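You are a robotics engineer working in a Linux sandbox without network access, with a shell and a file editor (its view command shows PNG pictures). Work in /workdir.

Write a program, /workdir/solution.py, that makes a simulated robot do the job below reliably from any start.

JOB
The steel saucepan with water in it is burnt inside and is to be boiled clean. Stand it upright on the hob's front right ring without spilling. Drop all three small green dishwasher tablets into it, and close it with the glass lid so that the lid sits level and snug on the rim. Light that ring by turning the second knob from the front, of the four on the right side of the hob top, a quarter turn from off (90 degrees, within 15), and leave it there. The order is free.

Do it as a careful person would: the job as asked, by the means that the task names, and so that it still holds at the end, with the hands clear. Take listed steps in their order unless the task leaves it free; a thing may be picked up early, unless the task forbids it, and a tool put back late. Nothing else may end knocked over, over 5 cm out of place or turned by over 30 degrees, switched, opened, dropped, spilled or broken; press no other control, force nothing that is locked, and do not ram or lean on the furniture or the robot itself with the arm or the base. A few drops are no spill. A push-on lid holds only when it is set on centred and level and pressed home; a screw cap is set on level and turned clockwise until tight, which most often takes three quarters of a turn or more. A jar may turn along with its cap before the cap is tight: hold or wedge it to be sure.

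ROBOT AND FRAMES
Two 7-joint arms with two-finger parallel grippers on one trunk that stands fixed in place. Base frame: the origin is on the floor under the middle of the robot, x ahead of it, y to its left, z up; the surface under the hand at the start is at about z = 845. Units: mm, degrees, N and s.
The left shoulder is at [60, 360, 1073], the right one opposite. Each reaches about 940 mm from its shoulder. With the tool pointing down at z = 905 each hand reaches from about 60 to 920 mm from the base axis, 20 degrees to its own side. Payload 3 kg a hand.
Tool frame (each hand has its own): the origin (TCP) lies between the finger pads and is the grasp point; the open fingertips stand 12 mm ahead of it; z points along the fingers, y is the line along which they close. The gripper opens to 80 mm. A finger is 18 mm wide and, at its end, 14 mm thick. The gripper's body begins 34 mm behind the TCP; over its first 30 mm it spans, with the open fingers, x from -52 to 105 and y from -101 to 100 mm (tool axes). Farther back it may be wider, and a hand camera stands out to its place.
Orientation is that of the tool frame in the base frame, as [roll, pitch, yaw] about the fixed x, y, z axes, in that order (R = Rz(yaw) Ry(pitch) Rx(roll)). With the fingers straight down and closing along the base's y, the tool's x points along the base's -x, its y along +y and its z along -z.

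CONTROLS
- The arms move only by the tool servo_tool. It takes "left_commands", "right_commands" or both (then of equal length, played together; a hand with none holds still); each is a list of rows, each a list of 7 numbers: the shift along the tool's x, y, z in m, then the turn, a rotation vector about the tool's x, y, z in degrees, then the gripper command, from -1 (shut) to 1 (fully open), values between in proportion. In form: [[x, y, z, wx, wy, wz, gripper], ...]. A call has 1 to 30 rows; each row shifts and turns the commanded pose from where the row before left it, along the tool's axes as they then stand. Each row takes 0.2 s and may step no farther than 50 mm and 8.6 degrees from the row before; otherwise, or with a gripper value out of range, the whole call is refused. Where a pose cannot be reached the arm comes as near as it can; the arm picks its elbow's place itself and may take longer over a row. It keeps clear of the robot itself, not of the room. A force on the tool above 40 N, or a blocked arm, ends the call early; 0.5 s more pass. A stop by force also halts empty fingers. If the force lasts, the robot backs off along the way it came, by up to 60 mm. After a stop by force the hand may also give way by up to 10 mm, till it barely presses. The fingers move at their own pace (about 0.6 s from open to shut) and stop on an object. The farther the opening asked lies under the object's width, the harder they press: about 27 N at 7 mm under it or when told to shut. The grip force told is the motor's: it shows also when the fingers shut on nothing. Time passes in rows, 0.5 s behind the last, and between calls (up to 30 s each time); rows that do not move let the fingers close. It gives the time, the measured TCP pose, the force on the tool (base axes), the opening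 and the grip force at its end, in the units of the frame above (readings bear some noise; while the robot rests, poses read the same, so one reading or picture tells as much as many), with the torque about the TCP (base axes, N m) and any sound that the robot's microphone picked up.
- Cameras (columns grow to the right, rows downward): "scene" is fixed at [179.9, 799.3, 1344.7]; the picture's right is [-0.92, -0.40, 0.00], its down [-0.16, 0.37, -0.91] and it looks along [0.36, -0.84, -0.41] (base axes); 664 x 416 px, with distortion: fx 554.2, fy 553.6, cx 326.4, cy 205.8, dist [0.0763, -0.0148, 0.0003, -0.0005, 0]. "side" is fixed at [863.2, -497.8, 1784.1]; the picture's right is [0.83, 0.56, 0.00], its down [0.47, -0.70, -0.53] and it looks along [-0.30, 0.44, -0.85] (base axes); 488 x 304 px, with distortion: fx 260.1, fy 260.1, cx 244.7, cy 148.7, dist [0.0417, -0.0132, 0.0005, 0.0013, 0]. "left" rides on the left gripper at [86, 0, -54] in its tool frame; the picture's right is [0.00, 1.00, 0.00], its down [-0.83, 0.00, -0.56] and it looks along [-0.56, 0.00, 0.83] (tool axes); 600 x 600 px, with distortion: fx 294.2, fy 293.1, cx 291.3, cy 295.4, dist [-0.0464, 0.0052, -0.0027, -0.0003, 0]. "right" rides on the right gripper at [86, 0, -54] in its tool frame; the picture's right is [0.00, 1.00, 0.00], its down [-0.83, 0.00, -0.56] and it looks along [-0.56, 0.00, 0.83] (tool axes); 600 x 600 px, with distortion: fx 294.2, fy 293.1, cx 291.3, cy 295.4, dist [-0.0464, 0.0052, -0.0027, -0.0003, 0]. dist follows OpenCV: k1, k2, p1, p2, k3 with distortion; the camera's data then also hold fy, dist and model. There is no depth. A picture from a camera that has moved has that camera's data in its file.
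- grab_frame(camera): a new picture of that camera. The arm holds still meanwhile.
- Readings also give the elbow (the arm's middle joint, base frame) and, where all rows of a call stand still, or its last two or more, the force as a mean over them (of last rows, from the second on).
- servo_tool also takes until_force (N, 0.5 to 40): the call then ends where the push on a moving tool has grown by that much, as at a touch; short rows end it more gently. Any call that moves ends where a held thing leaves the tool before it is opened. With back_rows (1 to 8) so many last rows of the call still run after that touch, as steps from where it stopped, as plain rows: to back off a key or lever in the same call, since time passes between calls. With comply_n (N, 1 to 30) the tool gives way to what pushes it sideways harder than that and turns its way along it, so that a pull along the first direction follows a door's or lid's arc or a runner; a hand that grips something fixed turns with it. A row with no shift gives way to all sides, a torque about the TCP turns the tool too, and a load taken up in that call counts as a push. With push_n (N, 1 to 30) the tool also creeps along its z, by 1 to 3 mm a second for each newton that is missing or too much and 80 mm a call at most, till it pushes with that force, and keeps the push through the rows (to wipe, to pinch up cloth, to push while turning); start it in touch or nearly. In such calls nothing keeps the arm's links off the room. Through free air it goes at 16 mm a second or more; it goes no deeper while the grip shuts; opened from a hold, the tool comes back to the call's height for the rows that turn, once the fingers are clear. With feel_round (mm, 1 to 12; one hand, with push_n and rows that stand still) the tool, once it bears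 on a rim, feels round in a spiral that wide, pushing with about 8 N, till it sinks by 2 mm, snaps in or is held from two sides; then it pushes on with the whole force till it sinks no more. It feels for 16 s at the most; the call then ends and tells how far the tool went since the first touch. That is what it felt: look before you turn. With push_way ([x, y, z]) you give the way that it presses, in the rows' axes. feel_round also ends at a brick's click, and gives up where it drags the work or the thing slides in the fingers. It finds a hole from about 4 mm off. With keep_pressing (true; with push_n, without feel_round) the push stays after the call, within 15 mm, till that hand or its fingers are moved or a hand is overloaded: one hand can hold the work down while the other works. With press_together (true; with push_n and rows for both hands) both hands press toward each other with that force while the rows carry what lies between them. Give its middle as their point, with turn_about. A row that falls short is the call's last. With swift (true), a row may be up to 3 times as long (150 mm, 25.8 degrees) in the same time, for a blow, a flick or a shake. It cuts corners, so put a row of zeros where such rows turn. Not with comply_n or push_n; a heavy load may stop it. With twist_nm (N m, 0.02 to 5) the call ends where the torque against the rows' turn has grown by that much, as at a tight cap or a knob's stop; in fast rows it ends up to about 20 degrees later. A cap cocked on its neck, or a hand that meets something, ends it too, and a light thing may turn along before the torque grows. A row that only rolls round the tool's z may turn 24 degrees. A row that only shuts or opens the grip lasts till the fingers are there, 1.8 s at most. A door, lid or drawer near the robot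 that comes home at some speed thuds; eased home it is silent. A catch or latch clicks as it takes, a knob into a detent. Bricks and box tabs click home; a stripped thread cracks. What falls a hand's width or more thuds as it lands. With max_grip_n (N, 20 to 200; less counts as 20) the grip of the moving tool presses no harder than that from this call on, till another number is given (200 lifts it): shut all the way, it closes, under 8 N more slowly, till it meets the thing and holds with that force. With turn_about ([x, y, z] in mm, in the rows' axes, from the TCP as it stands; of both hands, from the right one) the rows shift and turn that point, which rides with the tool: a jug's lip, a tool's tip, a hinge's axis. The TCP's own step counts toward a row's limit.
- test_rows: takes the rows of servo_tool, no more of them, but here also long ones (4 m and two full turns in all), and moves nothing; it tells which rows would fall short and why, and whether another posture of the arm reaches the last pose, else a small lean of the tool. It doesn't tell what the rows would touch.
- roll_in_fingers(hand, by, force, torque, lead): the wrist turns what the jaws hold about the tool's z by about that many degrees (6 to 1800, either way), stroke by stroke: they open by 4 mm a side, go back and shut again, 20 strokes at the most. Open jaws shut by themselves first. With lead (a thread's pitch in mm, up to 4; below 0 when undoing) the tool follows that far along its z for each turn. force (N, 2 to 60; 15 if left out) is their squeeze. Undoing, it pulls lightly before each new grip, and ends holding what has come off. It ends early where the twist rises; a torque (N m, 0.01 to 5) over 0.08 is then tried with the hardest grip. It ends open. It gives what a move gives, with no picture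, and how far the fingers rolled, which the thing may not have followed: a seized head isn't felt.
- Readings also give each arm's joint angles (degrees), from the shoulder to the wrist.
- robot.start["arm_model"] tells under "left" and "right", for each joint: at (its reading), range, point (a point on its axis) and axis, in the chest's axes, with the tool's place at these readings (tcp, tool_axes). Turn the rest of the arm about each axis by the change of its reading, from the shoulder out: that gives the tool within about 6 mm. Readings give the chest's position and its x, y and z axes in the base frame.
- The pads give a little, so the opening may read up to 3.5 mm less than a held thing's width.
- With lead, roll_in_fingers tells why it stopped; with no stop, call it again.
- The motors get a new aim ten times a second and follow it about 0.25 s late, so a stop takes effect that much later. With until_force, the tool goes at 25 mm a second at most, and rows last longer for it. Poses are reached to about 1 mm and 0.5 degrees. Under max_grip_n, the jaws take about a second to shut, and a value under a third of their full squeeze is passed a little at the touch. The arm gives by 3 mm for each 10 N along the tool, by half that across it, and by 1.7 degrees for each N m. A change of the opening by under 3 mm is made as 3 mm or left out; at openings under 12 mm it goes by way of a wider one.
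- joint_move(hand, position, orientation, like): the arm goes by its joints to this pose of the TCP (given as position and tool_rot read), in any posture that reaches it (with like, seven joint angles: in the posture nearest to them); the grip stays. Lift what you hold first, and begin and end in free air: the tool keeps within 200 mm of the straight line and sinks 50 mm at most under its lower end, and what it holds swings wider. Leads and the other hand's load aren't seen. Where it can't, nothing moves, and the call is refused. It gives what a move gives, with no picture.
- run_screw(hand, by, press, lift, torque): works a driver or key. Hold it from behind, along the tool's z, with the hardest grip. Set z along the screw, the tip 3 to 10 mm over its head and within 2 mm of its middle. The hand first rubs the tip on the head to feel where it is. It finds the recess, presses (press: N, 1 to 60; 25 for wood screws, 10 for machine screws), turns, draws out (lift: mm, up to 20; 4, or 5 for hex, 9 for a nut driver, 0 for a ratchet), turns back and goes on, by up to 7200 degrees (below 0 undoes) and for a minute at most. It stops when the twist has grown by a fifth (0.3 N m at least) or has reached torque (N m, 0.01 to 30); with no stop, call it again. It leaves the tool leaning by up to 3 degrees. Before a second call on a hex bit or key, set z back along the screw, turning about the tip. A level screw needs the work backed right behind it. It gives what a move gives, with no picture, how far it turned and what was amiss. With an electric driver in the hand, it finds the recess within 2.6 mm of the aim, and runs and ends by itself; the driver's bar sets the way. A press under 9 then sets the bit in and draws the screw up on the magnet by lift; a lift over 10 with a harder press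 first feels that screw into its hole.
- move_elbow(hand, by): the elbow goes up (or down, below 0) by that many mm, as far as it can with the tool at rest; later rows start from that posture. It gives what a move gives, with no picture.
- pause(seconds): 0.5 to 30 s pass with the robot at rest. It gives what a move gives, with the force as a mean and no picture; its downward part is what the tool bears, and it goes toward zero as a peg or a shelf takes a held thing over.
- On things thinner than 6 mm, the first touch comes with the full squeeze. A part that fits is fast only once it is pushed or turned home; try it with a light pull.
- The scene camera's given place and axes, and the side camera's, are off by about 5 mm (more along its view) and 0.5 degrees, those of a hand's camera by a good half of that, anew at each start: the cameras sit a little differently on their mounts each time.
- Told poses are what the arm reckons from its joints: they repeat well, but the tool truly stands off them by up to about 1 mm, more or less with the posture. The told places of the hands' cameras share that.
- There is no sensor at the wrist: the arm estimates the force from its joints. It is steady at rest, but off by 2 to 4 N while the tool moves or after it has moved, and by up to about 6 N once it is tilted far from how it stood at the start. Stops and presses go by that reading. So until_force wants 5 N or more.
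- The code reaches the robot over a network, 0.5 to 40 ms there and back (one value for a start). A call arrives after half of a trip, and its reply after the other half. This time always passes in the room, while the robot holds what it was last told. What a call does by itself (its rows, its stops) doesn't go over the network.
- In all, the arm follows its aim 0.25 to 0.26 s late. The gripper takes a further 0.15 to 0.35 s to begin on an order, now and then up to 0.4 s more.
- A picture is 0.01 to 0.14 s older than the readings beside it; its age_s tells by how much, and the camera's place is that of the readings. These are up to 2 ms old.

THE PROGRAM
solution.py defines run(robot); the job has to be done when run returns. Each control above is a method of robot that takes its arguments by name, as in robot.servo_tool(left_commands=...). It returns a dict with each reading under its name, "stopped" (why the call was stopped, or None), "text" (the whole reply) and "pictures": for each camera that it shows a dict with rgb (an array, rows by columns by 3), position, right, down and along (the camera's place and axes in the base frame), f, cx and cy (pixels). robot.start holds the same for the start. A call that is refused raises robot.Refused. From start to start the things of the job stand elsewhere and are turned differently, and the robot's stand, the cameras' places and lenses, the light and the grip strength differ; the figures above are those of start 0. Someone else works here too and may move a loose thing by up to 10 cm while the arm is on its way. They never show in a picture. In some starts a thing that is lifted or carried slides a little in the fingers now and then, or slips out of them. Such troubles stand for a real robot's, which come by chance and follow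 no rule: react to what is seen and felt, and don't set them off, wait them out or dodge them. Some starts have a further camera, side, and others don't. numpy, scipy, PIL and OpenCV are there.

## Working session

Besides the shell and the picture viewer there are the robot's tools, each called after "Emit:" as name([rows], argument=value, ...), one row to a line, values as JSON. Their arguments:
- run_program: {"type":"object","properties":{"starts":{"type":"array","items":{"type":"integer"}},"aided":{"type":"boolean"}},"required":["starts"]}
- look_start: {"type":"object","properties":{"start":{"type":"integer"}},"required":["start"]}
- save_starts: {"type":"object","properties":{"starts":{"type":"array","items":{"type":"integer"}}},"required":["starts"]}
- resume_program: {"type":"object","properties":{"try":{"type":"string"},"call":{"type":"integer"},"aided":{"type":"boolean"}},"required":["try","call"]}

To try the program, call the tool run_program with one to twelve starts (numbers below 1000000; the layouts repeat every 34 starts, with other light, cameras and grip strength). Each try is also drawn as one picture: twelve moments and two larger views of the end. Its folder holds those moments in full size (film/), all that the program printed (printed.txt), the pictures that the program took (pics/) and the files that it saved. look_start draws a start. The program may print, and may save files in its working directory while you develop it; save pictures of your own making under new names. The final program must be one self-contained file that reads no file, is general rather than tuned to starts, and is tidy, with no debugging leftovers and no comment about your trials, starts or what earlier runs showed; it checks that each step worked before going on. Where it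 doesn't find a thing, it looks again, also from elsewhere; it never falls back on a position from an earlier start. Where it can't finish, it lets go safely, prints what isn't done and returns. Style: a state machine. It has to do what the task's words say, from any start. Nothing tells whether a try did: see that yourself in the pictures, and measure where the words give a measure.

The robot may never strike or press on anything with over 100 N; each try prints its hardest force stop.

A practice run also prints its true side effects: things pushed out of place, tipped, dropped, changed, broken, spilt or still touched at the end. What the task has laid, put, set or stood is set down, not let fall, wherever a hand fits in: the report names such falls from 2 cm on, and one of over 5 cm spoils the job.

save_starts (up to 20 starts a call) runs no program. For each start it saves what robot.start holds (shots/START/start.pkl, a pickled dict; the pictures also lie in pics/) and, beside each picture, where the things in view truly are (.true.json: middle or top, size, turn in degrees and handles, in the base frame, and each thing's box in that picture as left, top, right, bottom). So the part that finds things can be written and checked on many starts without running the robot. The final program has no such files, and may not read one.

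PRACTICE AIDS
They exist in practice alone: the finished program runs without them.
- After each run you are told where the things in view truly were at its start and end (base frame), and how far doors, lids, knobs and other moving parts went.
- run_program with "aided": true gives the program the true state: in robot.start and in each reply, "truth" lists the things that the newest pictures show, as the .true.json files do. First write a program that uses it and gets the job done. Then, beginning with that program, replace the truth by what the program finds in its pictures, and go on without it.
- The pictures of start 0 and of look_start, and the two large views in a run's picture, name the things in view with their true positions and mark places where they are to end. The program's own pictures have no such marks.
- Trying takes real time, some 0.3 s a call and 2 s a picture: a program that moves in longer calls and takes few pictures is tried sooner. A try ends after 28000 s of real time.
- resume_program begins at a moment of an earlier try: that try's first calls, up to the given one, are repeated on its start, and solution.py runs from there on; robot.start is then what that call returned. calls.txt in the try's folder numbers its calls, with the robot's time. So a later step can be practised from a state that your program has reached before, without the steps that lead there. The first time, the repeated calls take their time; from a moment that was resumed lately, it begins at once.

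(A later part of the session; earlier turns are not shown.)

```bash
cd /workdir; cat > summ.py <<'E'
import json,glob,pickle,os
for s in range(34):
    d={}
    if not os.path.exists(f'shots/{s}'): continue
    st=pickle.load(open(f'shots/{s}/start.pkl','rb'))
    for f in glob.glob(f'shots/{s}/pics/*.true.json'):
        for t in json.load(open(f))['things']:
            d[(t['name'],tuple(t.get('centre',t.get('top'))))]=t
    print('==',s,list(st['pictures']),st['left_position'],st['right_position'],st['chest position'], st['left_tool_rot'])
    for (n,c),t in sorted(d.items()):
        if n in('pan support','medium burner cap','front left hob knob'): continue
        print('   ',n,c,t.get('size'),t.get('yaw'),t.get('foot_top_z'),t.get('handles'))
E
python3 summ.py | head -230
```

```text
== 0 ['scene', 'right', 'left', 'side'] [562.1, 263.6, 1258.5] [538.2, -272.0, 1178.5] [0.1, -0.0, 1073.1] [-180.0, 0.0, 180.0]
    dishwasher tablet (478.0, -75.0, 852.0) [26.0, 36.0, 14.0] -178.0 [845.0, 859.0] None
    dishwasher tablet (484.0, 164.0, 852.0) [26.0, 36.0, 14.0] -61.0 [845.0, 859.0] None
    dishwasher tablet (526.0, 8.0, 852.0) [26.0, 36.0, 14.0] 148.0 [845.0, 859.0] None
    front right hob knob (724.0, 124.0, 864.0) None None None [[724.0, 124.0, 874.0]]
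    front right ring (643.0, 297.0, 893.0) [170.0, 170.0] -90.0 None None
    hood visor (823.0, 369.0, 1523.0) None None None [[755.0, 368.0, 1516.0]]
    saucepan (566.0, -298.0, 894.0) [344.0, 178.0, 97.0] -162.0 [845.0, 942.0] [[462.0, -331.0, 930.0]]
    saucepan lid (700.0, -21.0, 894.0) [180.0, 180.0, 58.0] -90.0 [865.0, 923.0] [[700.0, -21.0, 917.0]]
    steel trivet (701.0, -21.0, 855.0) [190.0, 198.0, 21.0] -90.0 [844.0, 865.0] None
== 1 ['scene', 'right', 'left', 'side'] [553.3, 80.9, 1217.9] [444.6, -310.3, 1196.6] [0.0, 0.0, 1072.9] [-179.9, -0.2, -180.0]
    back left hob knob (754.0, 74.0, 864.0) None None None [[754.0, 74.0, 874.0]]
    dishwasher tablet (449.0, -77.0, 852.0) [26.0, 36.0, 14.0] -85.0 [845.0, 859.0] None
    dishwasher tablet (456.0, -163.0, 852.0) [26.0, 36.0, 14.0] 69.0 [845.0, 859.0] None
    dishwasher tablet (504.0, -106.0, 852.0) [26.0, 36.0, 14.0] -11.0 [845.0, 859.0] None
    front right hob knob (674.0, 74.0, 864.0) None None None [[674.0, 74.0, 874.0]]
    front right ring (593.0, 247.0, 893.0) [170.0, 170.0] -90.0 None None
    saucepan (510.0, -313.0, 894.0) [344.0, 178.0, 97.0] -176.0 [845.0, 942.0] [[401.0, -321.0, 930.0]]
    saucepan lid (650.0, -71.0, 894.0) [180.0, 180.0, 58.0] -90.0 [865.0, 923.0] [[650.0, -71.0, 917.0]]
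    steel trivet (651.0, -71.0, 855.0) [190.0, 198.0, 21.0] -90.0 [844.0, 865.0] None
== 2 ['scene', 'right', 'left', 'side'] [569.1, 176.1, 1179.0] [561.5, -264.1, 1199.2] [0.1, 0.0, 1073.1] [-180.0, 0.0, 180.0]
    back left hob knob (754.0, 174.0, 864.0) None None None [[754.0, 174.0, 874.0]]
    back right hob knob (834.0, 174.0, 864.0) None None None [[834.0, 174.0, 874.0]]
    dishwasher tablet (358.0, -98.0, 852.0) [26.0, 36.0, 14.0] 41.0 [845.0, 859.0] None
    dishwasher tablet (515.0, -29.0, 852.0) [26.0, 36.0, 14.0] -40.0 [845.0, 859.0] None
    dishwasher tablet (672.0, -131.0, 852.0) [26.0, 36.0, 14.0] 171.0 [845.0, 859.0] None
    front right hob knob (674.0, 174.0, 864.0) None None None [[674.0, 174.0, 874.0]]
    front right ring (593.0, 347.0, 893.0) [170.0, 170.0] -90.0 None None
    kettle lid (904.0, -185.0, 982.0) [98.0, 98.0, 37.0] 110.0 [964.0, 1001.0] [[904.0, -185.0, 997.0]]
    mug (640.0, -560.0, 892.0) [116.0, 78.0, 95.0] -120.0 [845.0, 940.0] [[613.0, -607.0, 900.0]]
    saucepan (454.0, -314.0, 894.0) [344.0, 178.0, 97.0] -85.0 [845.0, 942.0] [[463.0, -423.0, 930.0]]
    saucepan lid (650.0, 29.0, 894.0) [180.0, 180.0, 58.0] -90.0 [865.0, 923.0] [[650.0, 29.0, 917.0]]
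    small burner cap (834.0, 351.0, 878.0) [54.0, 54.0, 9.0] -90.0 [874.0, 882.0] None
    steel trivet (651.0, 29.0, 855.0) [190.0, 198.0, 21.0] -90.0 [844.0, 865.0] None
== 3 ['scene', 'right', 'left', 'side'] [577.9, 92.3, 1246.9] [549.8, -417.0, 1253.8] [0.1, -0.1, 1073.0] [-180.0, 0.0, 179.9]
    back left hob knob (704.0, 124.0, 864.0) None None None [[704.0, 124.0, 874.0]]
    back right hob knob (784.0, 124.0, 864.0) None None None [[784.0, 124.0, 874.0]]
    dishwasher tablet (293.0, -260.0, 852.0) [26.0, 36.0, 14.0] -164.0 [845.0, 859.0] None
    dishwasher tablet (310.0, -174.0, 852.0) [26.0, 36.0, 14.0] -118.0 [845.0, 859.0] None
    dishwasher tablet (361.0, -128.0, 852.0) [26.0, 36.0, 14.0] -179.0 [845.0, 859.0] None
    front right hob knob (624.0, 124.0, 864.0) None None None [[624.0, 124.0, 874.0]]
    front right ring (543.0, 297.0, 893.0) [170.0, 170.0] -90.0 None None
    mug (590.0, -610.0, 892.0) [116.0, 78.0, 95.0] -120.0 [845.0, 940.0] [[563.0, -656.0, 900.0]]
    saucepan (550.0, -333.0, 894.0) [344.0, 178.0, 97.0] -90.0 [845.0, 942.0] [[550.0, -443.0, 930.0]]
    saucepan lid (600.0, -21.0, 894.0) [180.0, 180.0, 58.0] -90.0 [865.0, 923.0] [[600.0, -21.0, 917.0]]
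    steel trivet (601.0, -21.0, 855.0) [190.0, 198.0, 21.0] -90.0 [844.0, 865.0] None
== 4 ['scene', 'right', 'left', 'side'] [635.4, 144.5, 1187.1] [594.8, -340.9, 1231.9] [0.0, 0.0, 1072.9] [-180.0, 0.0, -180.0]
    back left hob knob (804.0, 74.0, 864.0) None None None [[804.0, 74.0, 874.0]]
    back right hob knob (884.0, 74.0, 864.0) None None None [[884.0, 74.0, 874.0]]
    dishwasher tablet (473.0, -301.0, 852.0) [26.0, 36.0, 14.0] -159.0 [845.0, 859.0] None
    dishwasher tablet (477.0, -192.0, 852.0) [26.0, 36.0, 14.0] 24.0 [845.0, 859.0] None
    dishwasher tablet (558.0, -77.0, 852.0) [26.0, 36.0, 14.0] 78.0 [845.0, 859.0] None
    front right hob knob (724.0, 74.0, 864.0) None None None [[724.0, 74.0, 874.0]]
    front right ring (643.0, 247.0, 893.0) [170.0, 170.0] -90.0 None None
    kettle lid (954.0, -284.0, 982.0) [98.0, 98.0, 37.0] 110.0 [964.0, 1001.0] [[954.0, -284.0, 997.0]]
    saucepan (650.0, -383.0, 894.0) [344.0, 178.0, 97.0] -90.0 [845.0, 942.0] [[650.0, -493.0, 930.0]]
    saucepan lid (700.0, -71.0, 894.0) [180.0, 180.0, 58.0] -90.0 [865.0, 923.0] [[700.0, -71.0, 917.0]]
    small burner cap (884.0, 251.0, 878.0) [54.0, 54.0, 9.0] -90.0 [874.0, 882.0] None
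    steel trivet (701.0, -71.0, 855.0) [190.0, 198.0, 21.0] -90.0 [844.0, 865.0] None
== 5 ['scene', 'right', 'left', 'side'] [586.8, 240.4, 1165.8] [567.6, -286.0, 1162.7] [0.0, -0.1, 1073.0] [-180.0, 0.0, 180.0]
    back left hob knob (754.0, 174.0, 864.0) None None None [[754.0, 174.0, 874.0]]
    back right hob knob (834.0, 174.0, 864.0) None None None [[834.0, 174.0, 874.0]]
    dishwasher tablet (396.0, -94.0, 852.0) [26.0, 36.0, 14.0] 75.0 [845.0, 859.0] None
    dishwasher tablet (429.0, -243.0, 852.0) [26.0, 36.0, 14.0] -11.0 [845.0, 859.0] None
    dishwasher tablet (477.0, -33.0, 852.0) [26.0, 36.0, 14.0] -168.0 [845.0, 859.0] None
    front right hob knob (674.0, 174.0, 864.0) None None None [[674.0, 174.0, 874.0]]
    front right ring (593.0, 347.0, 893.0) [170.0, 170.0] -90.0 None None
    kettle lid (904.0, -184.0, 982.0) [98.0, 98.0, 37.0] 110.0 [964.0, 1001.0] [[904.0, -184.0, 997.0]]
    mug (640.0, -560.0, 892.0) [116.0, 78.0, 95.0] -120.0 [845.0, 940.0] [[613.0, -606.0, 900.0]]
    saucepan (581.0, -258.0, 894.0) [344.0, 178.0, 97.0] -84.0 [845.0, 942.0] [[591.0, -367.0, 930.0]]
    saucepan lid (650.0, 29.0, 894.0) [180.0, 180.0, 58.0] -90.0 [865.0, 923.0] [[650.0, 29.0, 917.0]]
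    small burner cap (834.0, 351.0, 878.0) [54.0, 54.0, 9.0] -90.0 [874.0, 882.0] None
    steel trivet (651.0, 29.0, 855.0) [190.0, 198.0, 21.0] -90.0 [844.0, 865.0] None
== 6 ['scene', 'right', 'left', 'side'] [611.1, 91.2, 1201.8] [527.0, -382.6, 1227.7] [0.1, -0.1, 1072.9] [-180.0, 0.0, -180.0]
    back left hob knob (804.0, 74.0, 864.0) None None None [[804.0, 74.0, 874.0]]
    back right hob knob (884.0, 74.0, 864.0) None None None [[884.0, 74.0, 874.0]]
    dishwasher tablet (484.0, -168.0, 852.0) [26.0, 36.0, 14.0] 78.0 [845.0, 859.0] None
    dishwasher tablet (517.0, -28.0, 852.0) [26.0, 36.0, 14.0] -16.0 [845.0, 859.0] None
    dishwasher tablet (558.0, -151.0, 852.0) [26.0, 36.0, 14.0] 54.0 [845.0, 859.0] None
    front right hob knob (724.0, 74.0, 864.0) None None None [[724.0, 74.0, 874.0]]
    front right ring (643.0, 247.0, 893.0) [170.0, 170.0] -90.0 None None
    saucepan (545.0, -378.0, 894.0) [344.0, 178.0, 97.0] -41.0 [845.0, 942.0] [[627.0, -450.0, 930.0]]
    saucepan lid (700.0, -71.0, 894.0) [180.0, 180.0, 58.0] -90.0 [865.0, 923.0] [[700.0, -71.0, 917.0]]
    steel trivet (701.0, -71.0, 855.0) [190.0, 198.0, 21.0] -90.0 [844.0, 865.0] None
== 7 ['scene', 'right', 'left', 'side'] [548.8, 264.6, 1257.4] [606.8, -294.1, 1203.2] [-0.1, -0.1, 1072.9] [180.0, 0.0, 179.9]
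    dishwasher tablet (397.0, -123.0, 852.0) [26.0, 36.0, 14.0] -86.0 [845.0, 859.0] None
    dishwasher tablet (448.0, -194.0, 852.0) [26.0, 36.0, 14.0] -14.0 [845.0, 859.0] None
    dishwasher tablet (473.0, 0.0, 852.0) [26.0, 36.0, 14.0] 122.0 [845.0, 859.0] None
    front right hob knob (674.0, 174.0, 864.0) None None None [[674.0, 174.0, 874.0]]
    front right ring (593.0, 347.0, 893.0) [170.0, 170.0] -90.0 None None
    kettle lid (904.0, -185.0, 982.0) [98.0, 98.0, 37.0] 110.0 [964.0, 1001.0] [[904.0, -185.0, 997.0]]
    mug (640.0, -560.0, 892.0) [116.0, 78.0, 95.0] -120.0 [845.0, 940.0] [[613.0, -607.0, 900.0]]
    saucepan (600.0, -283.0, 894.0) [344.0, 178.0, 97.0] -90.0 [845.0, 942.0] [[600.0, -393.0, 930.0]]
    saucepan lid (650.0, 29.0, 894.0) [180.0, 180.0, 58.0] -90.0 [865.0, 923.0] [[650.0, 29.0, 917.0]]
    stove kettle (910.0, -200.0, 957.0) [232.0, 199.0, 224.0] 110.0 [845.0, 1069.0] [[904.0, -185.0, 1056.0]]
== 8 ['scene', 'right', 'left', 'side'] [558.4, 177.3, 1199.0] [520.7, -305.2, 1244.0] [0.1, 0.1, 1073.1] [-180.0, 0.1, 180.0]
    back left hob knob (804.0, 124.0, 864.0) None None None [[804.0, 124.0, 874.0]]
    dishwasher tablet (475.0, -85.0, 852.0) [26.0, 36.0, 14.0] 50.0 [845.0, 859.0] None
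    dishwasher tablet (495.0, 31.0, 852.0) [26.0, 36.0, 14.0] 42.0 [845.0, 859.0] None
    dishwasher tablet (551.0, -96.0, 852.0) [26.0, 36.0, 14.0] 60.0 [845.0, 859.0] None
    front right hob knob (724.0, 124.0, 864.0) None None None [[724.0, 124.0, 874.0]]
    front right ring (643.0, 297.0, 893.0) [170.0, 170.0] -90.0 None None
    saucepan (591.0, -260.0, 894.0) [344.0, 178.0, 97.0] 172.0 [845.0, 942.0] [[483.0, -244.0, 930.0]]
    saucepan lid (700.0, -21.0, 894.0) [180.0, 180.0, 58.0] -90.0 [865.0, 923.0] [[700.0, -21.0, 917.0]]
    steel trivet (701.0, -21.0, 855.0) [190.0, 198.0, 21.0] -90.0 [844.0, 865.0] None
== 9 ['scene', 'right', 'left', 'side'] [546.1, 138.0, 1157.2] [554.3, -383.7, 1199.8] [-0.1, -0.1, 1073.1] [-180.0, 0.1, -180.0]
    back left hob knob (754.0, 124.0, 864.0) None None None [[754.0, 124.0, 874.0]]
    back right hob knob (834.0, 124.0, 864.0) None None None [[834.0, 124.0, 874.0]]
    dishwasher tablet (335.0, -171.0, 852.0) [26.0, 36.0, 14.0] -6.0 [845.0, 859.0] None
    dishwasher tablet (436.0, -88.0, 852.0) [26.0, 36.0, 14.0] 15.0 [845.0, 859.0] None
    dishwasher tablet (470.0, 52.0, 852.0) [26.0, 36.0, 14.0] -157.0 [845.0, 859.0] None
    front right hob knob (674.0, 124.0, 864.0) None None None [[674.0, 124.0, 874.0]]
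    front right ring (593.0, 297.0, 893.0) [170.0, 170.0] -90.0 None None
    kettle lid (904.0, -234.0, 982.0) [98.0, 98.0, 37.0] 110.0 [964.0, 1001.0] [[904.0, -234.0, 997.0]]
    mug (640.0, -610.0, 892.0) [116.0, 78.0, 95.0] -120.0 [845.0, 940.0] [[613.0, -656.0, 900.0]]
    saucepan (531.0, -388.0, 894.0) [344.0, 178.0, 97.0] -13.0 [845.0, 942.0] [[638.0, -412.0, 930.0]]
    saucepan lid (650.0, -21.0, 894.0) [180.0, 180.0, 58.0] -90.0 [865.0, 923.0] [[650.0, -21.0, 917.0]]
    small burner cap (834.0, 301.0, 878.0) [54.0, 54.0, 9.0] -90.0 [874.0, 882.0] None
    steel trivet (651.0, -21.0, 855.0) [190.0, 198.0, 21.0] -90.0 [844.0, 865.0] None
== 10 ['scene', 'right', 'left', 'side'] [596.2, 178.5, 1247.7] [484.9, -258.3, 1237.0] [-0.1, 0.1, 1073.1] [-180.0, 0.1, 180.0]
    back left hob knob (804.0, 174.0, 864.0) None None None [[804.0, 174.0, 874.0]]
    dishwasher tablet (472.0, 238.0, 852.0) [26.0, 36.0, 14.0] 86.0 [845.0, 859.0] None
    dishwasher tablet (550.0, 33.0, 852.0) [26.0, 36.0, 14.0] 73.0 [845.0, 859.0] None
    dishwasher tablet (653.0, -259.0, 852.0) [26.0, 36.0, 14.0] 161.0 [845.0, 859.0] None
    front right hob knob (724.0, 174.0, 864.0) None None None [[724.0, 174.0, 874.0]]
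    front right ring (643.0, 347.0, 893.0) [170.0, 170.0] -90.0 None None
    saucepan (500.0, -342.0, 894.0) [344.0, 178.0, 97.0] -98.0 [845.0, 942.0] [[485.0, -450.0, 930.0]]
    saucepan lid (700.0, 29.0, 894.0) [180.0, 180.0, 58.0] -90.0 [865.0, 923.0] [[700.0, 29.0, 917.0]]
    steel trivet (701.0, 29.0, 855.0) [190.0, 198.0, 21.0] -90.0 [844.0, 865.0] None
== 11 ['scene', 'right', 'left', 'side'] [333.3, 38.8, 1162.4] [425.5, -289.2, 1226.1] [-0.1, -0.1, 1072.9] [180.0, 0.0, 180.0]
    dishwasher tablet (384.0, -353.0, 852.0) [26.0, 36.0, 14.0] -76.0 [845.0, 859.0] None
    dishwasher tablet (427.0, -138.0, 852.0) [26.0, 36.0, 14.0] -31.0 [845.0, 859.0] None
    dishwasher tablet (447.0, -284.0, 852.0) [26.0, 36.0, 14.0] 165.0 [845.0, 859.0] None
    front right hob knob (674.0, 74.0, 864.0) None None None [[674.0, 74.0, 874.0]]
    front right ring (593.0, 247.0, 893.0) [170.0, 170.0] -90.0 None None
    saucepan (600.0, -383.0, 894.0) [344.0, 178.0, 97.0] -90.0 [845.0, 942.0] [[600.0, -493.0, 930.0]]
    saucepan lid (650.0, -71.0, 894.0) [180.0, 180.0, 58.0] -90.0 [865.0, 923.0] [[650.0, -71.0, 917.0]]
== 12 ['scene', 'right', 'left', 'side'] [515.7, 31.0, 1263.0] [474.2, -364.0, 1182.7] [-0.2, 0.2, 1072.9] [-180.0, 0.0, 179.9]
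    dishwasher tablet (397.0, -222.0, 852.0) [26.0, 36.0, 14.0] 143.0 [845.0, 859.0] None
    dishwasher tablet (402.0, -340.0, 852.0) [26.0, 36.0, 14.0] -11.0 [845.0, 859.0] None
    dishwasher tablet (441.0, -32.0, 852.0) [26.0, 36.0, 14.0] 86.0 [845.0, 859.0] None
    front right hob knob (674.0, 74.0, 864.0) None None None [[674.0, 74.0, 874.0]]
    front right ring (593.0, 247.0, 893.0) [170.0, 170.0] -90.0 None None
    mug (640.0, -660.0, 892.0) [116.0, 78.0, 95.0] -120.0 [845.0, 940.0] [[613.0, -707.0, 900.0]]
    saucepan (525.0, -363.0, 894.0) [344.0, 178.0, 97.0] 90.0 [845.0, 942.0] [[525.0, -254.0, 930.0]]
    saucepan lid (650.0, -71.0, 894.0) [180.0, 180.0, 58.0] -90.0 [865.0, 923.0] [[650.0, -71.0, 917.0]]
    steel trivet (651.0, -71.0, 855.0) [190.0, 198.0, 21.0] -90.0 [844.0, 865.0] None
== 13 ['scene', 'right', 'left', 'side'] [541.4, 118.0, 1154.4] [531.6, -385.1, 1154.0] [-0.1, 0.1, 1073.0] [180.0, 0.0, -179.9]
    back left hob knob (804.0, 74.0, 864.0) None None None [[804.0, 74.0, 874.0]]
    dishwasher tablet (429.0, -209.0, 852.0) [26.0, 36.0, 14.0] -60.0 [845.0, 859.0] None
    dishwasher tablet (479.0, 23.0, 852.0) [26.0, 36.0, 14.0] -124.0 [845.0, 859.0] None
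    dishwasher tablet (589.0, -216.0, 852.0) [26.0, 36.0, 14.0] 24.0 [845.0, 859.0] None
    front right hob knob (724.0, 74.0, 864.0) None None None [[724.0, 74.0, 874.0]]
    front right ring (643.0, 247.0, 893.0) [170.0, 170.0] -90.0 None None
    mug (690.0, -660.0, 892.0) [116.0, 78.0, 95.0] -120.0 [845.0, 940.0] [[663.0, -706.0, 900.0]]
    oven temperature dial (469.0, 286.0, 756.0) None None None [[458.0, 286.0, 756.0]]
    saucepan (558.0, -405.0, 894.0) [344.0, 178.0, 97.0] -178.0 [845.0, 942.0] [[449.0, -410.0, 930.0]]
    saucepan lid (700.0, -71.0, 894.0) [180.0, 180.0, 58.0] -90.0 [865.0, 923.0] [[700.0, -71.0, 917.0]]
    steel trivet (701.0, -71.0, 855.0) [190.0, 198.0, 21.0] -90.0 [844.0, 865.0] None
    top drawer (608.0, -460.0, 737.0) None None None [[360.0, -460.0, 753.0]]
== 14 ['scene', 'right', 'left', 'side'] [556.1, 65.1, 1239.2] [501.2, -392.6, 1175.7] [0.0, 0.0, 1073.2] [-180.0, 0.0, -180.0]
    back left hob knob (754.0, 124.0, 864.0) None None None [[754.0, 124.0, 874.0]]
    dishwasher tablet (511.0, -132.0, 852.0) [26.0, 36.0, 14.0] 80.0 [845.0, 859.0] None
    dishwasher tablet (547.0, -246.0, 852.0) [26.0, 36.0, 14.0] -114.0 [845.0, 859.0] None
    dishwasher tablet (695.0, -190.0, 852.0) [26.0, 36.0, 14.0] 99.0 [845.0, 859.0] None
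    front right hob knob (674.0, 124.0, 864.0) None None None [[674.0, 124.0, 874.0]]
    front right ring (593.0, 297.0, 893.0) [170.0, 170.0] -90.0 None None
    mug (640.0, -610.0, 892.0) [116.0, 78.0, 95.0] -120.0 [845.0, 940.0] [[613.0, -656.0, 900.0]]
    saucepan (507.0, -387.0, 894.0) [344.0, 178.0, 97.0] -2.0 [845.0, 942.0] [[616.0, -390.0, 930.0]]
    saucepan lid (650.0, -21.0, 894.0) [180.0, 180.0, 58.0] -90.0 [865.0, 923.0] [[650.0, -21.0, 917.0]]
    steel trivet (651.0, -21.0, 855.0) [190.0, 198.0, 21.0] -90.0 [844.0, 865.0] None
    top drawer (558.0, -410.0, 737.0) None None None [[310.0, -410.0, 753.0]]
== 15 ['scene', 'right', 'left', 'side'] [657.4, 123.2, 1179.1] [530.4, -394.9, 1202.7] [0.1, 0.0, 1073.0] [-180.0, 0.0, -180.0]
    back left hob knob (754.0, 74.0, 864.0) None None None [[754.0, 74.0, 874.0]]
    back right hob knob (834.0, 74.0, 864.0) None None None [[834.0, 74.0, 874.0]]
    dishwasher tablet (327.0, -204.0, 852.0) [26.0, 36.0, 14.0] 42.0 [845.0, 859.0] None
    dishwasher tablet (329.0, -284.0, 852.0) [26.0, 36.0, 14.0] -17.0 [845.0, 859.0] None
    dishwasher tablet (466.0, -94.0, 852.0) [26.0, 36.0, 14.0] -63.0 [845.0, 859.0] None
    front right hob knob (674.0, 74.0, 864.0) None None None [[674.0, 74.0, 874.0]]
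    front right ring (593.0, 247.0, 893.0) [170.0, 170.0] -90.0 None None
    ignition button (900.0, 74.0, 859.0) None None None None
    saucepan (532.0, -369.0, 894.0) [344.0, 178.0, 97.0] 76.0 [845.0, 942.0] [[559.0, -263.0, 930.0]]
    saucepan lid (650.0, -71.0, 894.0) [180.0, 180.0, 58.0] -90.0 [865.0, 923.0] [[650.0, -71.0, 917.0]]
    small burner cap (834.0, 251.0, 878.0) [54.0, 54.0, 9.0] -90.0 [874.0, 882.0] None
    steel trivet (651.0, -71.0, 855.0) [190.0, 198.0, 21.0] -90.0 [844.0, 865.0] None
    tablet tub (815.0, -90.0, 855.0) [130.0, 70.0, 20.0] -90.0 [845.0, 865.0] None
== 16 ['scene', 'right', 'left', 'side'] [606.0, 193.1, 1241.5] [548.3, -423.2, 1172.4] [-0.1, -0.0, 1073.1] [180.0, 0.0, -180.0]
    back left hob knob (804.0, 74.0, 864.0) None None None [[804.0, 74.0, 874.0]]
    dishwasher tablet (423.0, -213.0, 852.0) [26.0, 36.0, 14.0] 61.0 [845.0, 859.0] None
    dishwasher tablet (483.0, -22.0, 852.0) [26.0, 36.0, 14.0] 63.0 [845.0, 859.0] None
    dishwasher tablet (555.0, -141.0, 852.0) [26.0, 36.0, 14.0] -170.0 [845.0, 859.0] None
    front right hob knob (724.0, 74.0, 864.0) None None None [[724.0, 74.0, 874.0]]
    front right ring (643.0, 247.0, 893.0) [170.0, 170.0] -90.0 None None
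    hood visor (823.0, 319.0, 1523.0) None None None [[755.0, 318.0, 1516.0]]
    mug (690.0, -660.0, 892.0) [116.0, 78.0, 95.0] -120.0 [845.0, 940.0] [[663.0, -706.0, 900.0]]
    saucepan (564.0, -388.0, 894.0) [344.0, 178.0, 97.0] -172.0 [845.0, 942.0] [[455.0, -403.0, 930.0]]
    saucepan lid (700.0, -71.0, 894.0) [180.0, 180.0, 58.0] -90.0 [865.0, 923.0] [[700.0, -71.0, 917.0]]
    top drawer (608.0, -460.0, 737.0) None None None [[360.0, -460.0, 753.0]]
== 17 ['scene', 'right', 'left', 'side'] [543.2, 183.5, 1191.5] [638.8, -221.4, 1162.3] [0.1, -0.0, 1073.2] [180.0, 0.0, 180.0]
    back left hob knob (804.0, 174.0, 864.0) None None None [[804.0, 174.0, 874.0]]
    dishwasher tablet (472.0, -91.0, 852.0) [26.0, 36.0, 14.0] -92.0 [845.0, 859.0] None
    dishwasher tablet (485.0, 18.0, 852.0) [26.0, 36.0, 14.0] -21.0 [845.0, 859.0] None
    dishwasher tablet (531.0, -87.0, 852.0) [26.0, 36.0, 14.0] -66.0 [845.0, 859.0] None
    front right hob knob (724.0, 174.0, 864.0) None None None [[724.0, 174.0, 874.0]]
    front right ring (643.0, 347.0, 893.0) [170.0, 170.0] -90.0 None None
    kettle lid (954.0, -185.0, 982.0) [98.0, 98.0, 37.0] 110.0 [964.0, 1001.0] [[954.0, -185.0, 997.0]]
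    mug (690.0, -560.0, 892.0) [116.0, 78.0, 95.0] -120.0 [845.0, 940.0] [[663.0, -607.0, 900.0]]
    saucepan (575.0, -249.0, 894.0) [344.0, 178.0, 97.0] -180.0 [845.0, 942.0] [[465.0, -249.0, 930.0]]
    saucepan lid (700.0, 29.0, 894.0) [180.0, 180.0, 58.0] -90.0 [865.0, 923.0] [[700.0, 29.0, 917.0]]
    steel trivet (701.0, 29.0, 855.0) [190.0, 198.0, 21.0] -90.0 [844.0, 865.0] None
    stove kettle (960.0, -200.0, 957.0) [232.0, 199.0, 224.0] 110.0 [845.0, 1069.0] [[954.0, -185.0, 1056.0]]
    top drawer (608.0, -360.0, 737.0) None None None [[360.0, -360.0, 753.0]]
== 18 ['scene', 'right', 'left', 'side'] [545.6, 135.9, 1241.7] [565.2, -254.7, 1261.6] [0.0, -0.0, 1073.0] [-180.0, 0.0, -180.0]
    dishwasher tablet (480.0, -242.0, 852.0) [26.0, 36.0, 14.0] 156.0 [845.0, 859.0] None
    dishwasher tablet (499.0, 53.0, 852.0) [26.0, 36.0, 14.0] -120.0 [845.0, 859.0] None
    dishwasher tablet (531.0, -6.0, 852.0) [26.0, 36.0, 14.0] 68.0 [845.0, 859.0] None
    front right hob knob (724.0, 124.0, 864.0) None None None [[724.0, 124.0, 874.0]]
    front right ring (643.0, 297.0, 893.0) [170.0, 170.0] -90.0 None None
    saucepan (630.0, -333.0, 894.0) [344.0, 178.0, 97.0] -87.0 [845.0, 942.0] [[635.0, -442.0, 930.0]]
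    saucepan lid (700.0, -21.0, 894.0) [180.0, 180.0, 58.0] -90.0 [865.0, 923.0] [[700.0, -21.0, 917.0]]
    steel trivet (701.0, -21.0, 855.0) [190.0, 198.0, 21.0] -90.0 [844.0, 865.0] None
== 19 ['scene', 'right', 'left', 'side'] [489.0, 207.4, 1229.0] [564.0, -268.1, 1204.5] [0.2, -0.0, 1073.0] [-180.0, 0.0, 179.9]
    dishwasher tablet (390.0, -107.0, 852.0) [26.0, 36.0, 14.0] 162.0 [845.0, 859.0] None
    dishwasher tablet (550.0, -86.0, 852.0) [26.0, 36.0, 14.0] 93.0 [845.0, 859.0] None
    dishwasher tablet (612.0, -114.0, 852.0) [26.0, 36.0, 14.0] 74.0 [845.0, 859.0] None
    front right hob knob (724.0, 174.0, 864.0) None None None [[724.0, 174.0, 874.0]]
    front right ring (643.0, 347.0, 893.0) [170.0, 170.0] -90.0 None None
    mug (690.0, -560.0, 892.0) [116.0, 78.0, 95.0] -120.0 [845.0, 940.0] [[663.0, -607.0, 900.0]]
    saucepan (569.0, -273.0, 894.0) [344.0, 178.0, 97.0] 174.0 [845.0, 942.0] [[460.0, -263.0, 930.0]]
    saucepan lid (700.0, 29.0, 894.0) [180.0, 180.0, 58.0] -90.0 [865.0, 923.0] [[700.0, 29.0, 917.0]]Traceback (most recent call last):
  File "/workdir/summ.py", line 12, in <module>
    print('   ',n,c,t.get('size'),t.get('yaw'),t.get('foot_top_z'),t.get('handles'))
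    ~~~~~^^^^^^^^^^^^^^^^^^^^^^^^^^^^^^^^^^^^^^^^^^^^^^^^^^^^^^^^^^^^^^^^^^^^^^^^^^^
BrokenPipeError: [Errno 32] Broken pipe
```

```bash
cd /workdir; cat > summ.py <<'E'
import json,glob,pickle,os,numpy as np
def truth(s):
    d={}
    for f in glob.glob(f'shots/{s}/pics/*.true.json'):
        for t in json.load(open(f))['things']:
            d[(t['name'],tuple(t.get('centre',t.get('top'))))]=t
    return list(d.values())
if __name__=='__main__':
  names=set()
  for s in range(34):
    st=pickle.load(open(f'shots/{s}/start.pkl','rb'))
    T=truth(s)
    names|={t['name'] for t in T}
    g=lambda n:[t for t in T if t['name']==n]
    p=g('saucepan')[0]; a=np.radians(p['yaw']); c=np.array(p['centre'][:2])-83*np.array([np.cos(a),np.sin(a)])
    r=g('front right ring')[0]['top']
    print(s,len(st['pictures']),'ring',r[:2],'pan',c.round().tolist(),p['yaw'],'lid',(np.array(g('saucepan lid')[0]['centre'])-r)[:2].tolist(),'tabs',[[int(v) for v in t['centre'][:2]] for t in g('dishwasher tablet')], np.round(st['pictures']['scene']['position']).astype(int).tolist())
  print(names)
E
python3 summ.py
python3 - <<'E'
from PIL import Image
ims=[Image.open(f'/workdir/shots/{s}/pics/000_scene.png') for s in (2,6,9,12,15,23)]
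print([i.size for i in ims])
W=Image.new('RGB',(664*2,416*3))
for k,i in enumerate(ims): W.paste(i,((k%2)*664,(k//2)*416))
W.save('/workdir/pics/m.png')
E
```

```text
0 4 ring [643.0, 297.0] pan [645.0, -272.0] -162.0 lid [57.0, -318.0] tabs [[526, 8], [484, 164], [478, -75]] [180, 799, 1345]
1 4 ring [593.0, 247.0] pan [593.0, -307.0] -176.0 lid [57.0, -318.0] tabs [[449, -77], [504, -106], [456, -163]] [712, 804, 1196]
2 4 ring [593.0, 347.0] pan [447.0, -231.0] -85.0 lid [57.0, -318.0] tabs [[515, -29], [672, -131], [358, -98]] [51, 731, 1395]
3 4 ring [543.0, 297.0] pan [550.0, -250.0] -90.0 lid [57.0, -318.0] tabs [[361, -128], [310, -174], [293, -260]] [634, 867, 1192]
4 4 ring [643.0, 247.0] pan [650.0, -300.0] -90.0 lid [57.0, -318.0] tabs [[558, -77], [477, -192], [473, -301]] [206, 747, 1338]
5 4 ring [593.0, 347.0] pan [572.0, -175.0] -84.0 lid [57.0, -318.0] tabs [[396, -94], [477, -33], [429, -243]] [3, -763, 1425]
6 4 ring [643.0, 247.0] pan [482.0, -324.0] -41.0 lid [57.0, -318.0] tabs [[517, -28], [558, -151], [484, -168]] [320, 747, 1398]
7 4 ring [593.0, 347.0] pan [600.0, -200.0] -90.0 lid [57.0, -318.0] tabs [[473, 0], [448, -194], [397, -123]] [231, 886, 1276]
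8 4 ring [643.0, 297.0] pan [673.0, -272.0] 172.0 lid [57.0, -318.0] tabs [[495, 31], [551, -96], [475, -85]] [364, -821, 1410]
9 4 ring [593.0, 297.0] pan [450.0, -369.0] -13.0 lid [57.0, -318.0] tabs [[470, 52], [436, -88], [335, -171]] [11, -842, 1416]
10 4 ring [643.0, 347.0] pan [512.0, -260.0] -98.0 lid [57.0, -318.0] tabs [[550, 33], [472, 238], [653, -259]] [136, 816, 1214]
11 4 ring [593.0, 247.0] pan [600.0, -300.0] -90.0 lid [57.0, -318.0] tabs [[427, -138], [447, -284], [384, -353]] [622, 776, 1364]
12 4 ring [593.0, 247.0] pan [525.0, -446.0] 90.0 lid [57.0, -318.0] tabs [[397, -222], [441, -32], [402, -340]] [870, 1069, 1339]
13 4 ring [643.0, 247.0] pan [641.0, -402.0] -178.0 lid [57.0, -318.0] tabs [[429, -209], [479, 23], [589, -216]] [99, 700, 1398]
14 4 ring [593.0, 297.0] pan [424.0, -384.0] -2.0 lid [57.0, -318.0] tabs [[511, -132], [547, -246], [695, -190]] [87, 723, 1416]
15 4 ring [593.0, 247.0] pan [512.0, -450.0] 76.0 lid [57.0, -318.0] tabs [[466, -94], [327, -204], [329, -284]] [224, -1033, 1278]
16 4 ring [643.0, 247.0] pan [646.0, -376.0] -172.0 lid [57.0, -318.0] tabs [[483, -22], [423, -213], [555, -141]] [-167, -1138, 1440]
17 4 ring [643.0, 347.0] pan [658.0, -249.0] -180.0 lid [57.0, -318.0] tabs [[485, 18], [531, -87], [472, -91]] [272, 911, 1201]
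18 4 ring [643.0, 297.0] pan [626.0, -250.0] -87.0 lid [57.0, -318.0] tabs [[499, 53], [480, -242], [531, -6]] [53, -835, 1385]
19 4 ring [643.0, 347.0] pan [652.0, -282.0] 174.0 lid [57.0, -318.0] tabs [[550, -86], [612, -114], [390, -107]] [870, 812, 1379]
20 4 ring [593.0, 297.0] pan [600.0, -250.0] -90.0 lid [57.0, -318.0] tabs [[427, 143], [414, -267], [402, -206]] [488, 833, 1395]
21 4 ring [643.0, 297.0] pan [650.0, -250.0] -90.0 lid [57.0, -318.0] tabs [[477, 70], [431, -264], [471, -201]] [-10, -802, 1426]
22 4 ring [593.0, 297.0] pan [600.0, -250.0] -90.0 lid [57.0, -318.0] tabs [[513, -126], [382, -205], [434, -244]] [22, -922, 1202]
23 4 ring [643.0, 347.0] pan [682.0, -244.0] 179.0 lid [57.0, -318.0] tabs [[485, 123], [575, -106], [481, -119]] [320, -776, 1414]
24 4 ring [593.0, 347.0] pan [591.0, -209.0] -84.0 lid [57.0, -318.0] tabs [[438, 3], [394, -142], [378, -77]] [-77, -1222, 1311]
25 4 ring [543.0, 247.0] pan [550.0, -300.0] -90.0 lid [57.0, -318.0] tabs [[416, 4], [382, -252], [416, -317]] [483, 782, 1377]
26 4 ring [593.0, 297.0] pan [545.0, -339.0] -156.0 lid [57.0, -318.0] tabs [[501, -92], [467, -36], [500, -174]] [604, 854, 1219]
27 4 ring [643.0, 247.0] pan [500.0, -343.0] -1.0 lid [57.0, -318.0] tabs [[573, -56], [471, -80], [485, 27]] [495, 813, 1351]
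28 4 ring [593.0, 297.0] pan [529.0, -270.0] 175.0 lid [57.0, -318.0] tabs [[434, -62], [516, 3], [447, 10]] [310, -787, 1374]
29 4 ring [593.0, 297.0] pan [600.0, -250.0] -90.0 lid [57.0, -318.0] tabs [[427, 232], [493, 14], [377, -145]] [312, 853, 1291]
30 4 ring [593.0, 247.0] pan [445.0, -344.0] -25.0 lid [57.0, -318.0] tabs [[421, 51], [423, -101], [519, -99]] [81, -951, 1304]
31 4 ring [593.0, 297.0] pan [425.0, -281.0] -97.0 lid [57.0, -318.0] tabs [[435, -75], [640, -177], [438, 0]] [567, 828, 1251]
32 4 ring [593.0, 297.0] pan [579.0, -324.0] -155.0 lid [57.0, -318.0] tabs [[434, 222], [367, -144], [454, -45]] [136, -919, 1428]
33 4 ring [643.0, 297.0] pan [589.0, -324.0] -166.0 lid [57.0, -318.0] tabs [[552, 0], [472, 165], [500, -26]] [-8, -1118, 1510]
{'back right hob knob', 'front right ring', 'medium burner cap', 'front left hob knob', 'small burner cap', 'hood fan', 'dishwasher tablet', 'mug', 'back left hob knob', 'saucepan', 'kettle lid', 'large burner cap', 'hood visor', 'oven temperature dial', 'steel trivet', 'top drawer', 'pan support', 'tablet tub', 'saucepan lid', 'ignition button', 'front right hob knob', 'stove kettle'}
[(664, 416), (664, 416), (664, 416), (664, 416), (664, 416), (664, 416)]
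```

View /workdir/pics/m.png

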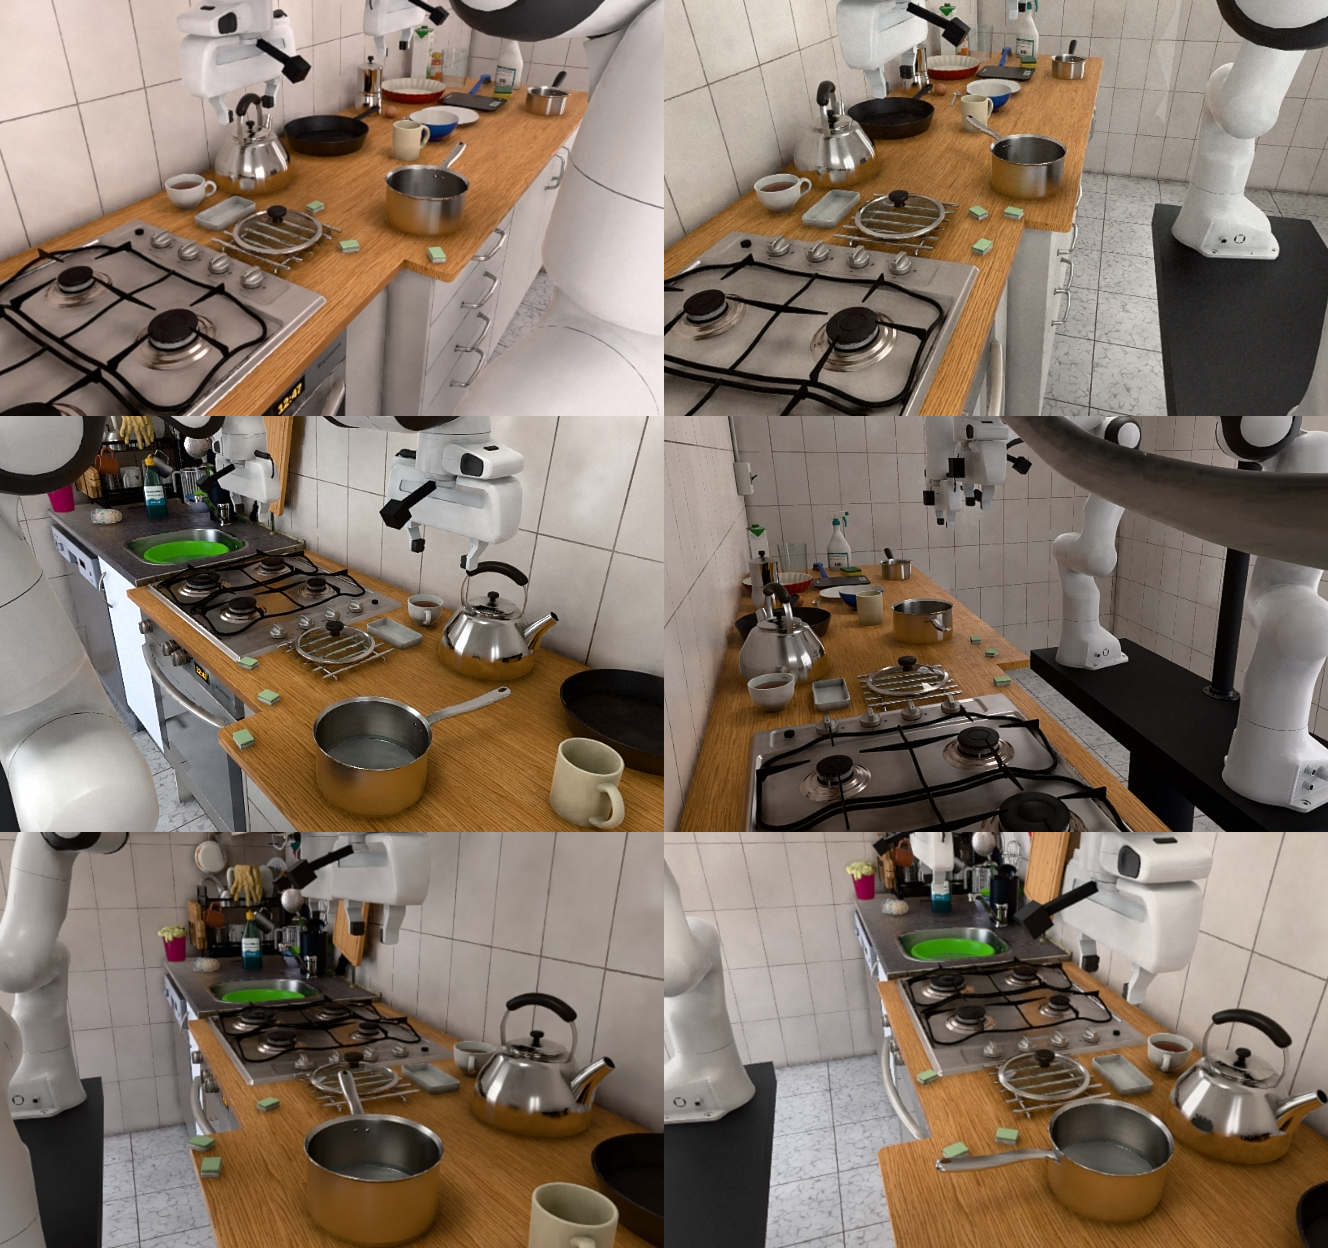

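```bash
cd /workdir; python3 - <<'E'
from PIL import Image
ims=[Image.open(f'/workdir/shots/{s}/pics/000_{c}.png') for s in (5,13) for c in ('right','left')]
print([i.size for i in ims])
W=Image.new('RGB',(1200,1200))
for k,i in enumerate(ims): W.paste(i,((k%2)*600,(k//2)*600))
W.save('/workdir/pics/m.png')
import pickle
for s in range(0,34,3):
    st=pickle.load(open(f'shots/{s}/start.pkl','rb'))
    p=st['pictures']
    print(s,[(c,p[c]['rgb'].shape[:2],p[c]['f'],p[c]['cx'],p[c]['cy'],p[c]['dist'][0]) for c in ('left','right')], (p['left']['position']-st['left_position']).round(1), p['left']['along'])
E
```

```text
[(600, 600), (600, 600), (600, 600), (600, 600)]
0 [('left', (600, 600), 294.2, 291.3, 295.4, np.float64(-0.0464)), ('right', (600, 600), 294.2, 291.3, 295.4, np.float64(-0.0464))] [-85.9   0.7  53.5] [ 5.627e-01  5.000e-04 -8.266e-01]
3 [('left', (600, 600), 294.2, 291.3, 295.4, np.float64(-0.0464)), ('right', (600, 600), 294.2, 291.3, 295.4, np.float64(-0.0464))] [-85.9  -1.1  53.9] [ 5.615e-01 -7.000e-04 -8.275e-01]
6 [('left', (600, 600), 294.2, 291.3, 295.4, np.float64(-0.0464)), ('right', (600, 600), 294.2, 291.3, 295.4, np.float64(-0.0464))] [-85.5   0.4  53.9] [ 0.5628 -0.0009 -0.8266]
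9 [('left', (600, 600), 294.2, 291.3, 295.4, np.float64(-0.0464)), ('right', (600, 600), 294.2, 291.3, 295.4, np.float64(-0.0464))] [-85.2  -0.6  53.7] [ 0.5642  0.0011 -0.8257]
12 [('left', (600, 600), 294.2, 291.3, 295.4, np.float64(-0.0464)), ('right', (600, 600), 294.2, 291.3, 295.4, np.float64(-0.0464))] [-85.9  -1.   53.8] [ 0.5604 -0.0012 -0.8282]
15 [('left', (600, 600), 294.2, 291.3, 295.4, np.float64(-0.0464)), ('right', (600, 600), 294.2, 291.3, 295.4, np.float64(-0.0464))] [-87.   -0.3  53.8] [ 5.633e-01  5.000e-04 -8.262e-01]
18 [('left', (600, 600), 294.2, 291.3, 295.4, np.float64(-0.0464)), ('right', (600, 600), 294.2, 291.3, 295.4, np.float64(-0.0464))] [-86.4   0.8  53.6] [ 0.5625  0.0013 -0.8268]
21 [('left', (600, 600), 294.2, 291.3, 295.4, np.float64(-0.0464)), ('right', (600, 600), 294.2, 291.3, 295.4, np.float64(-0.0464))] [-85.4  -0.4  53.5] [ 5.622e-01  6.000e-04 -8.270e-01]
24 [('left', (600, 600), 294.2, 291.3, 295.4, np.float64(-0.0464)), ('right', (600, 600), 294.2, 291.3, 295.4, np.float64(-0.0464))] [-86.6  -0.7  53.7] [ 5.621e-01 -3.000e-04 -8.271e-01]
27 [('left', (600, 600), 294.2, 291.3, 295.4, np.float64(-0.0464)), ('right', (600, 600), 294.2, 291.3, 295.4, np.float64(-0.0464))] [-87.    0.5  53.7] [ 5.614e-01 -5.000e-04 -8.276e-01]
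30 [('left', (600, 600), 294.2, 291.3, 295.4, np.float64(-0.0464)), ('right', (600, 600), 294.2, 291.3, 295.4, np.float64(-0.0464))] [-85.8   0.5  53.9] [ 0.5627  0.0009 -0.8267]
33 [('left', (600, 600), 294.2, 291.3, 295.4, np.float64(-0.0464)), ('right', (600, 600), 294.2, 291.3, 295.4, np.float64(-0.0464))] [-85.9   0.2  53.9] [ 0.5632  0.0015 -0.8264]
```

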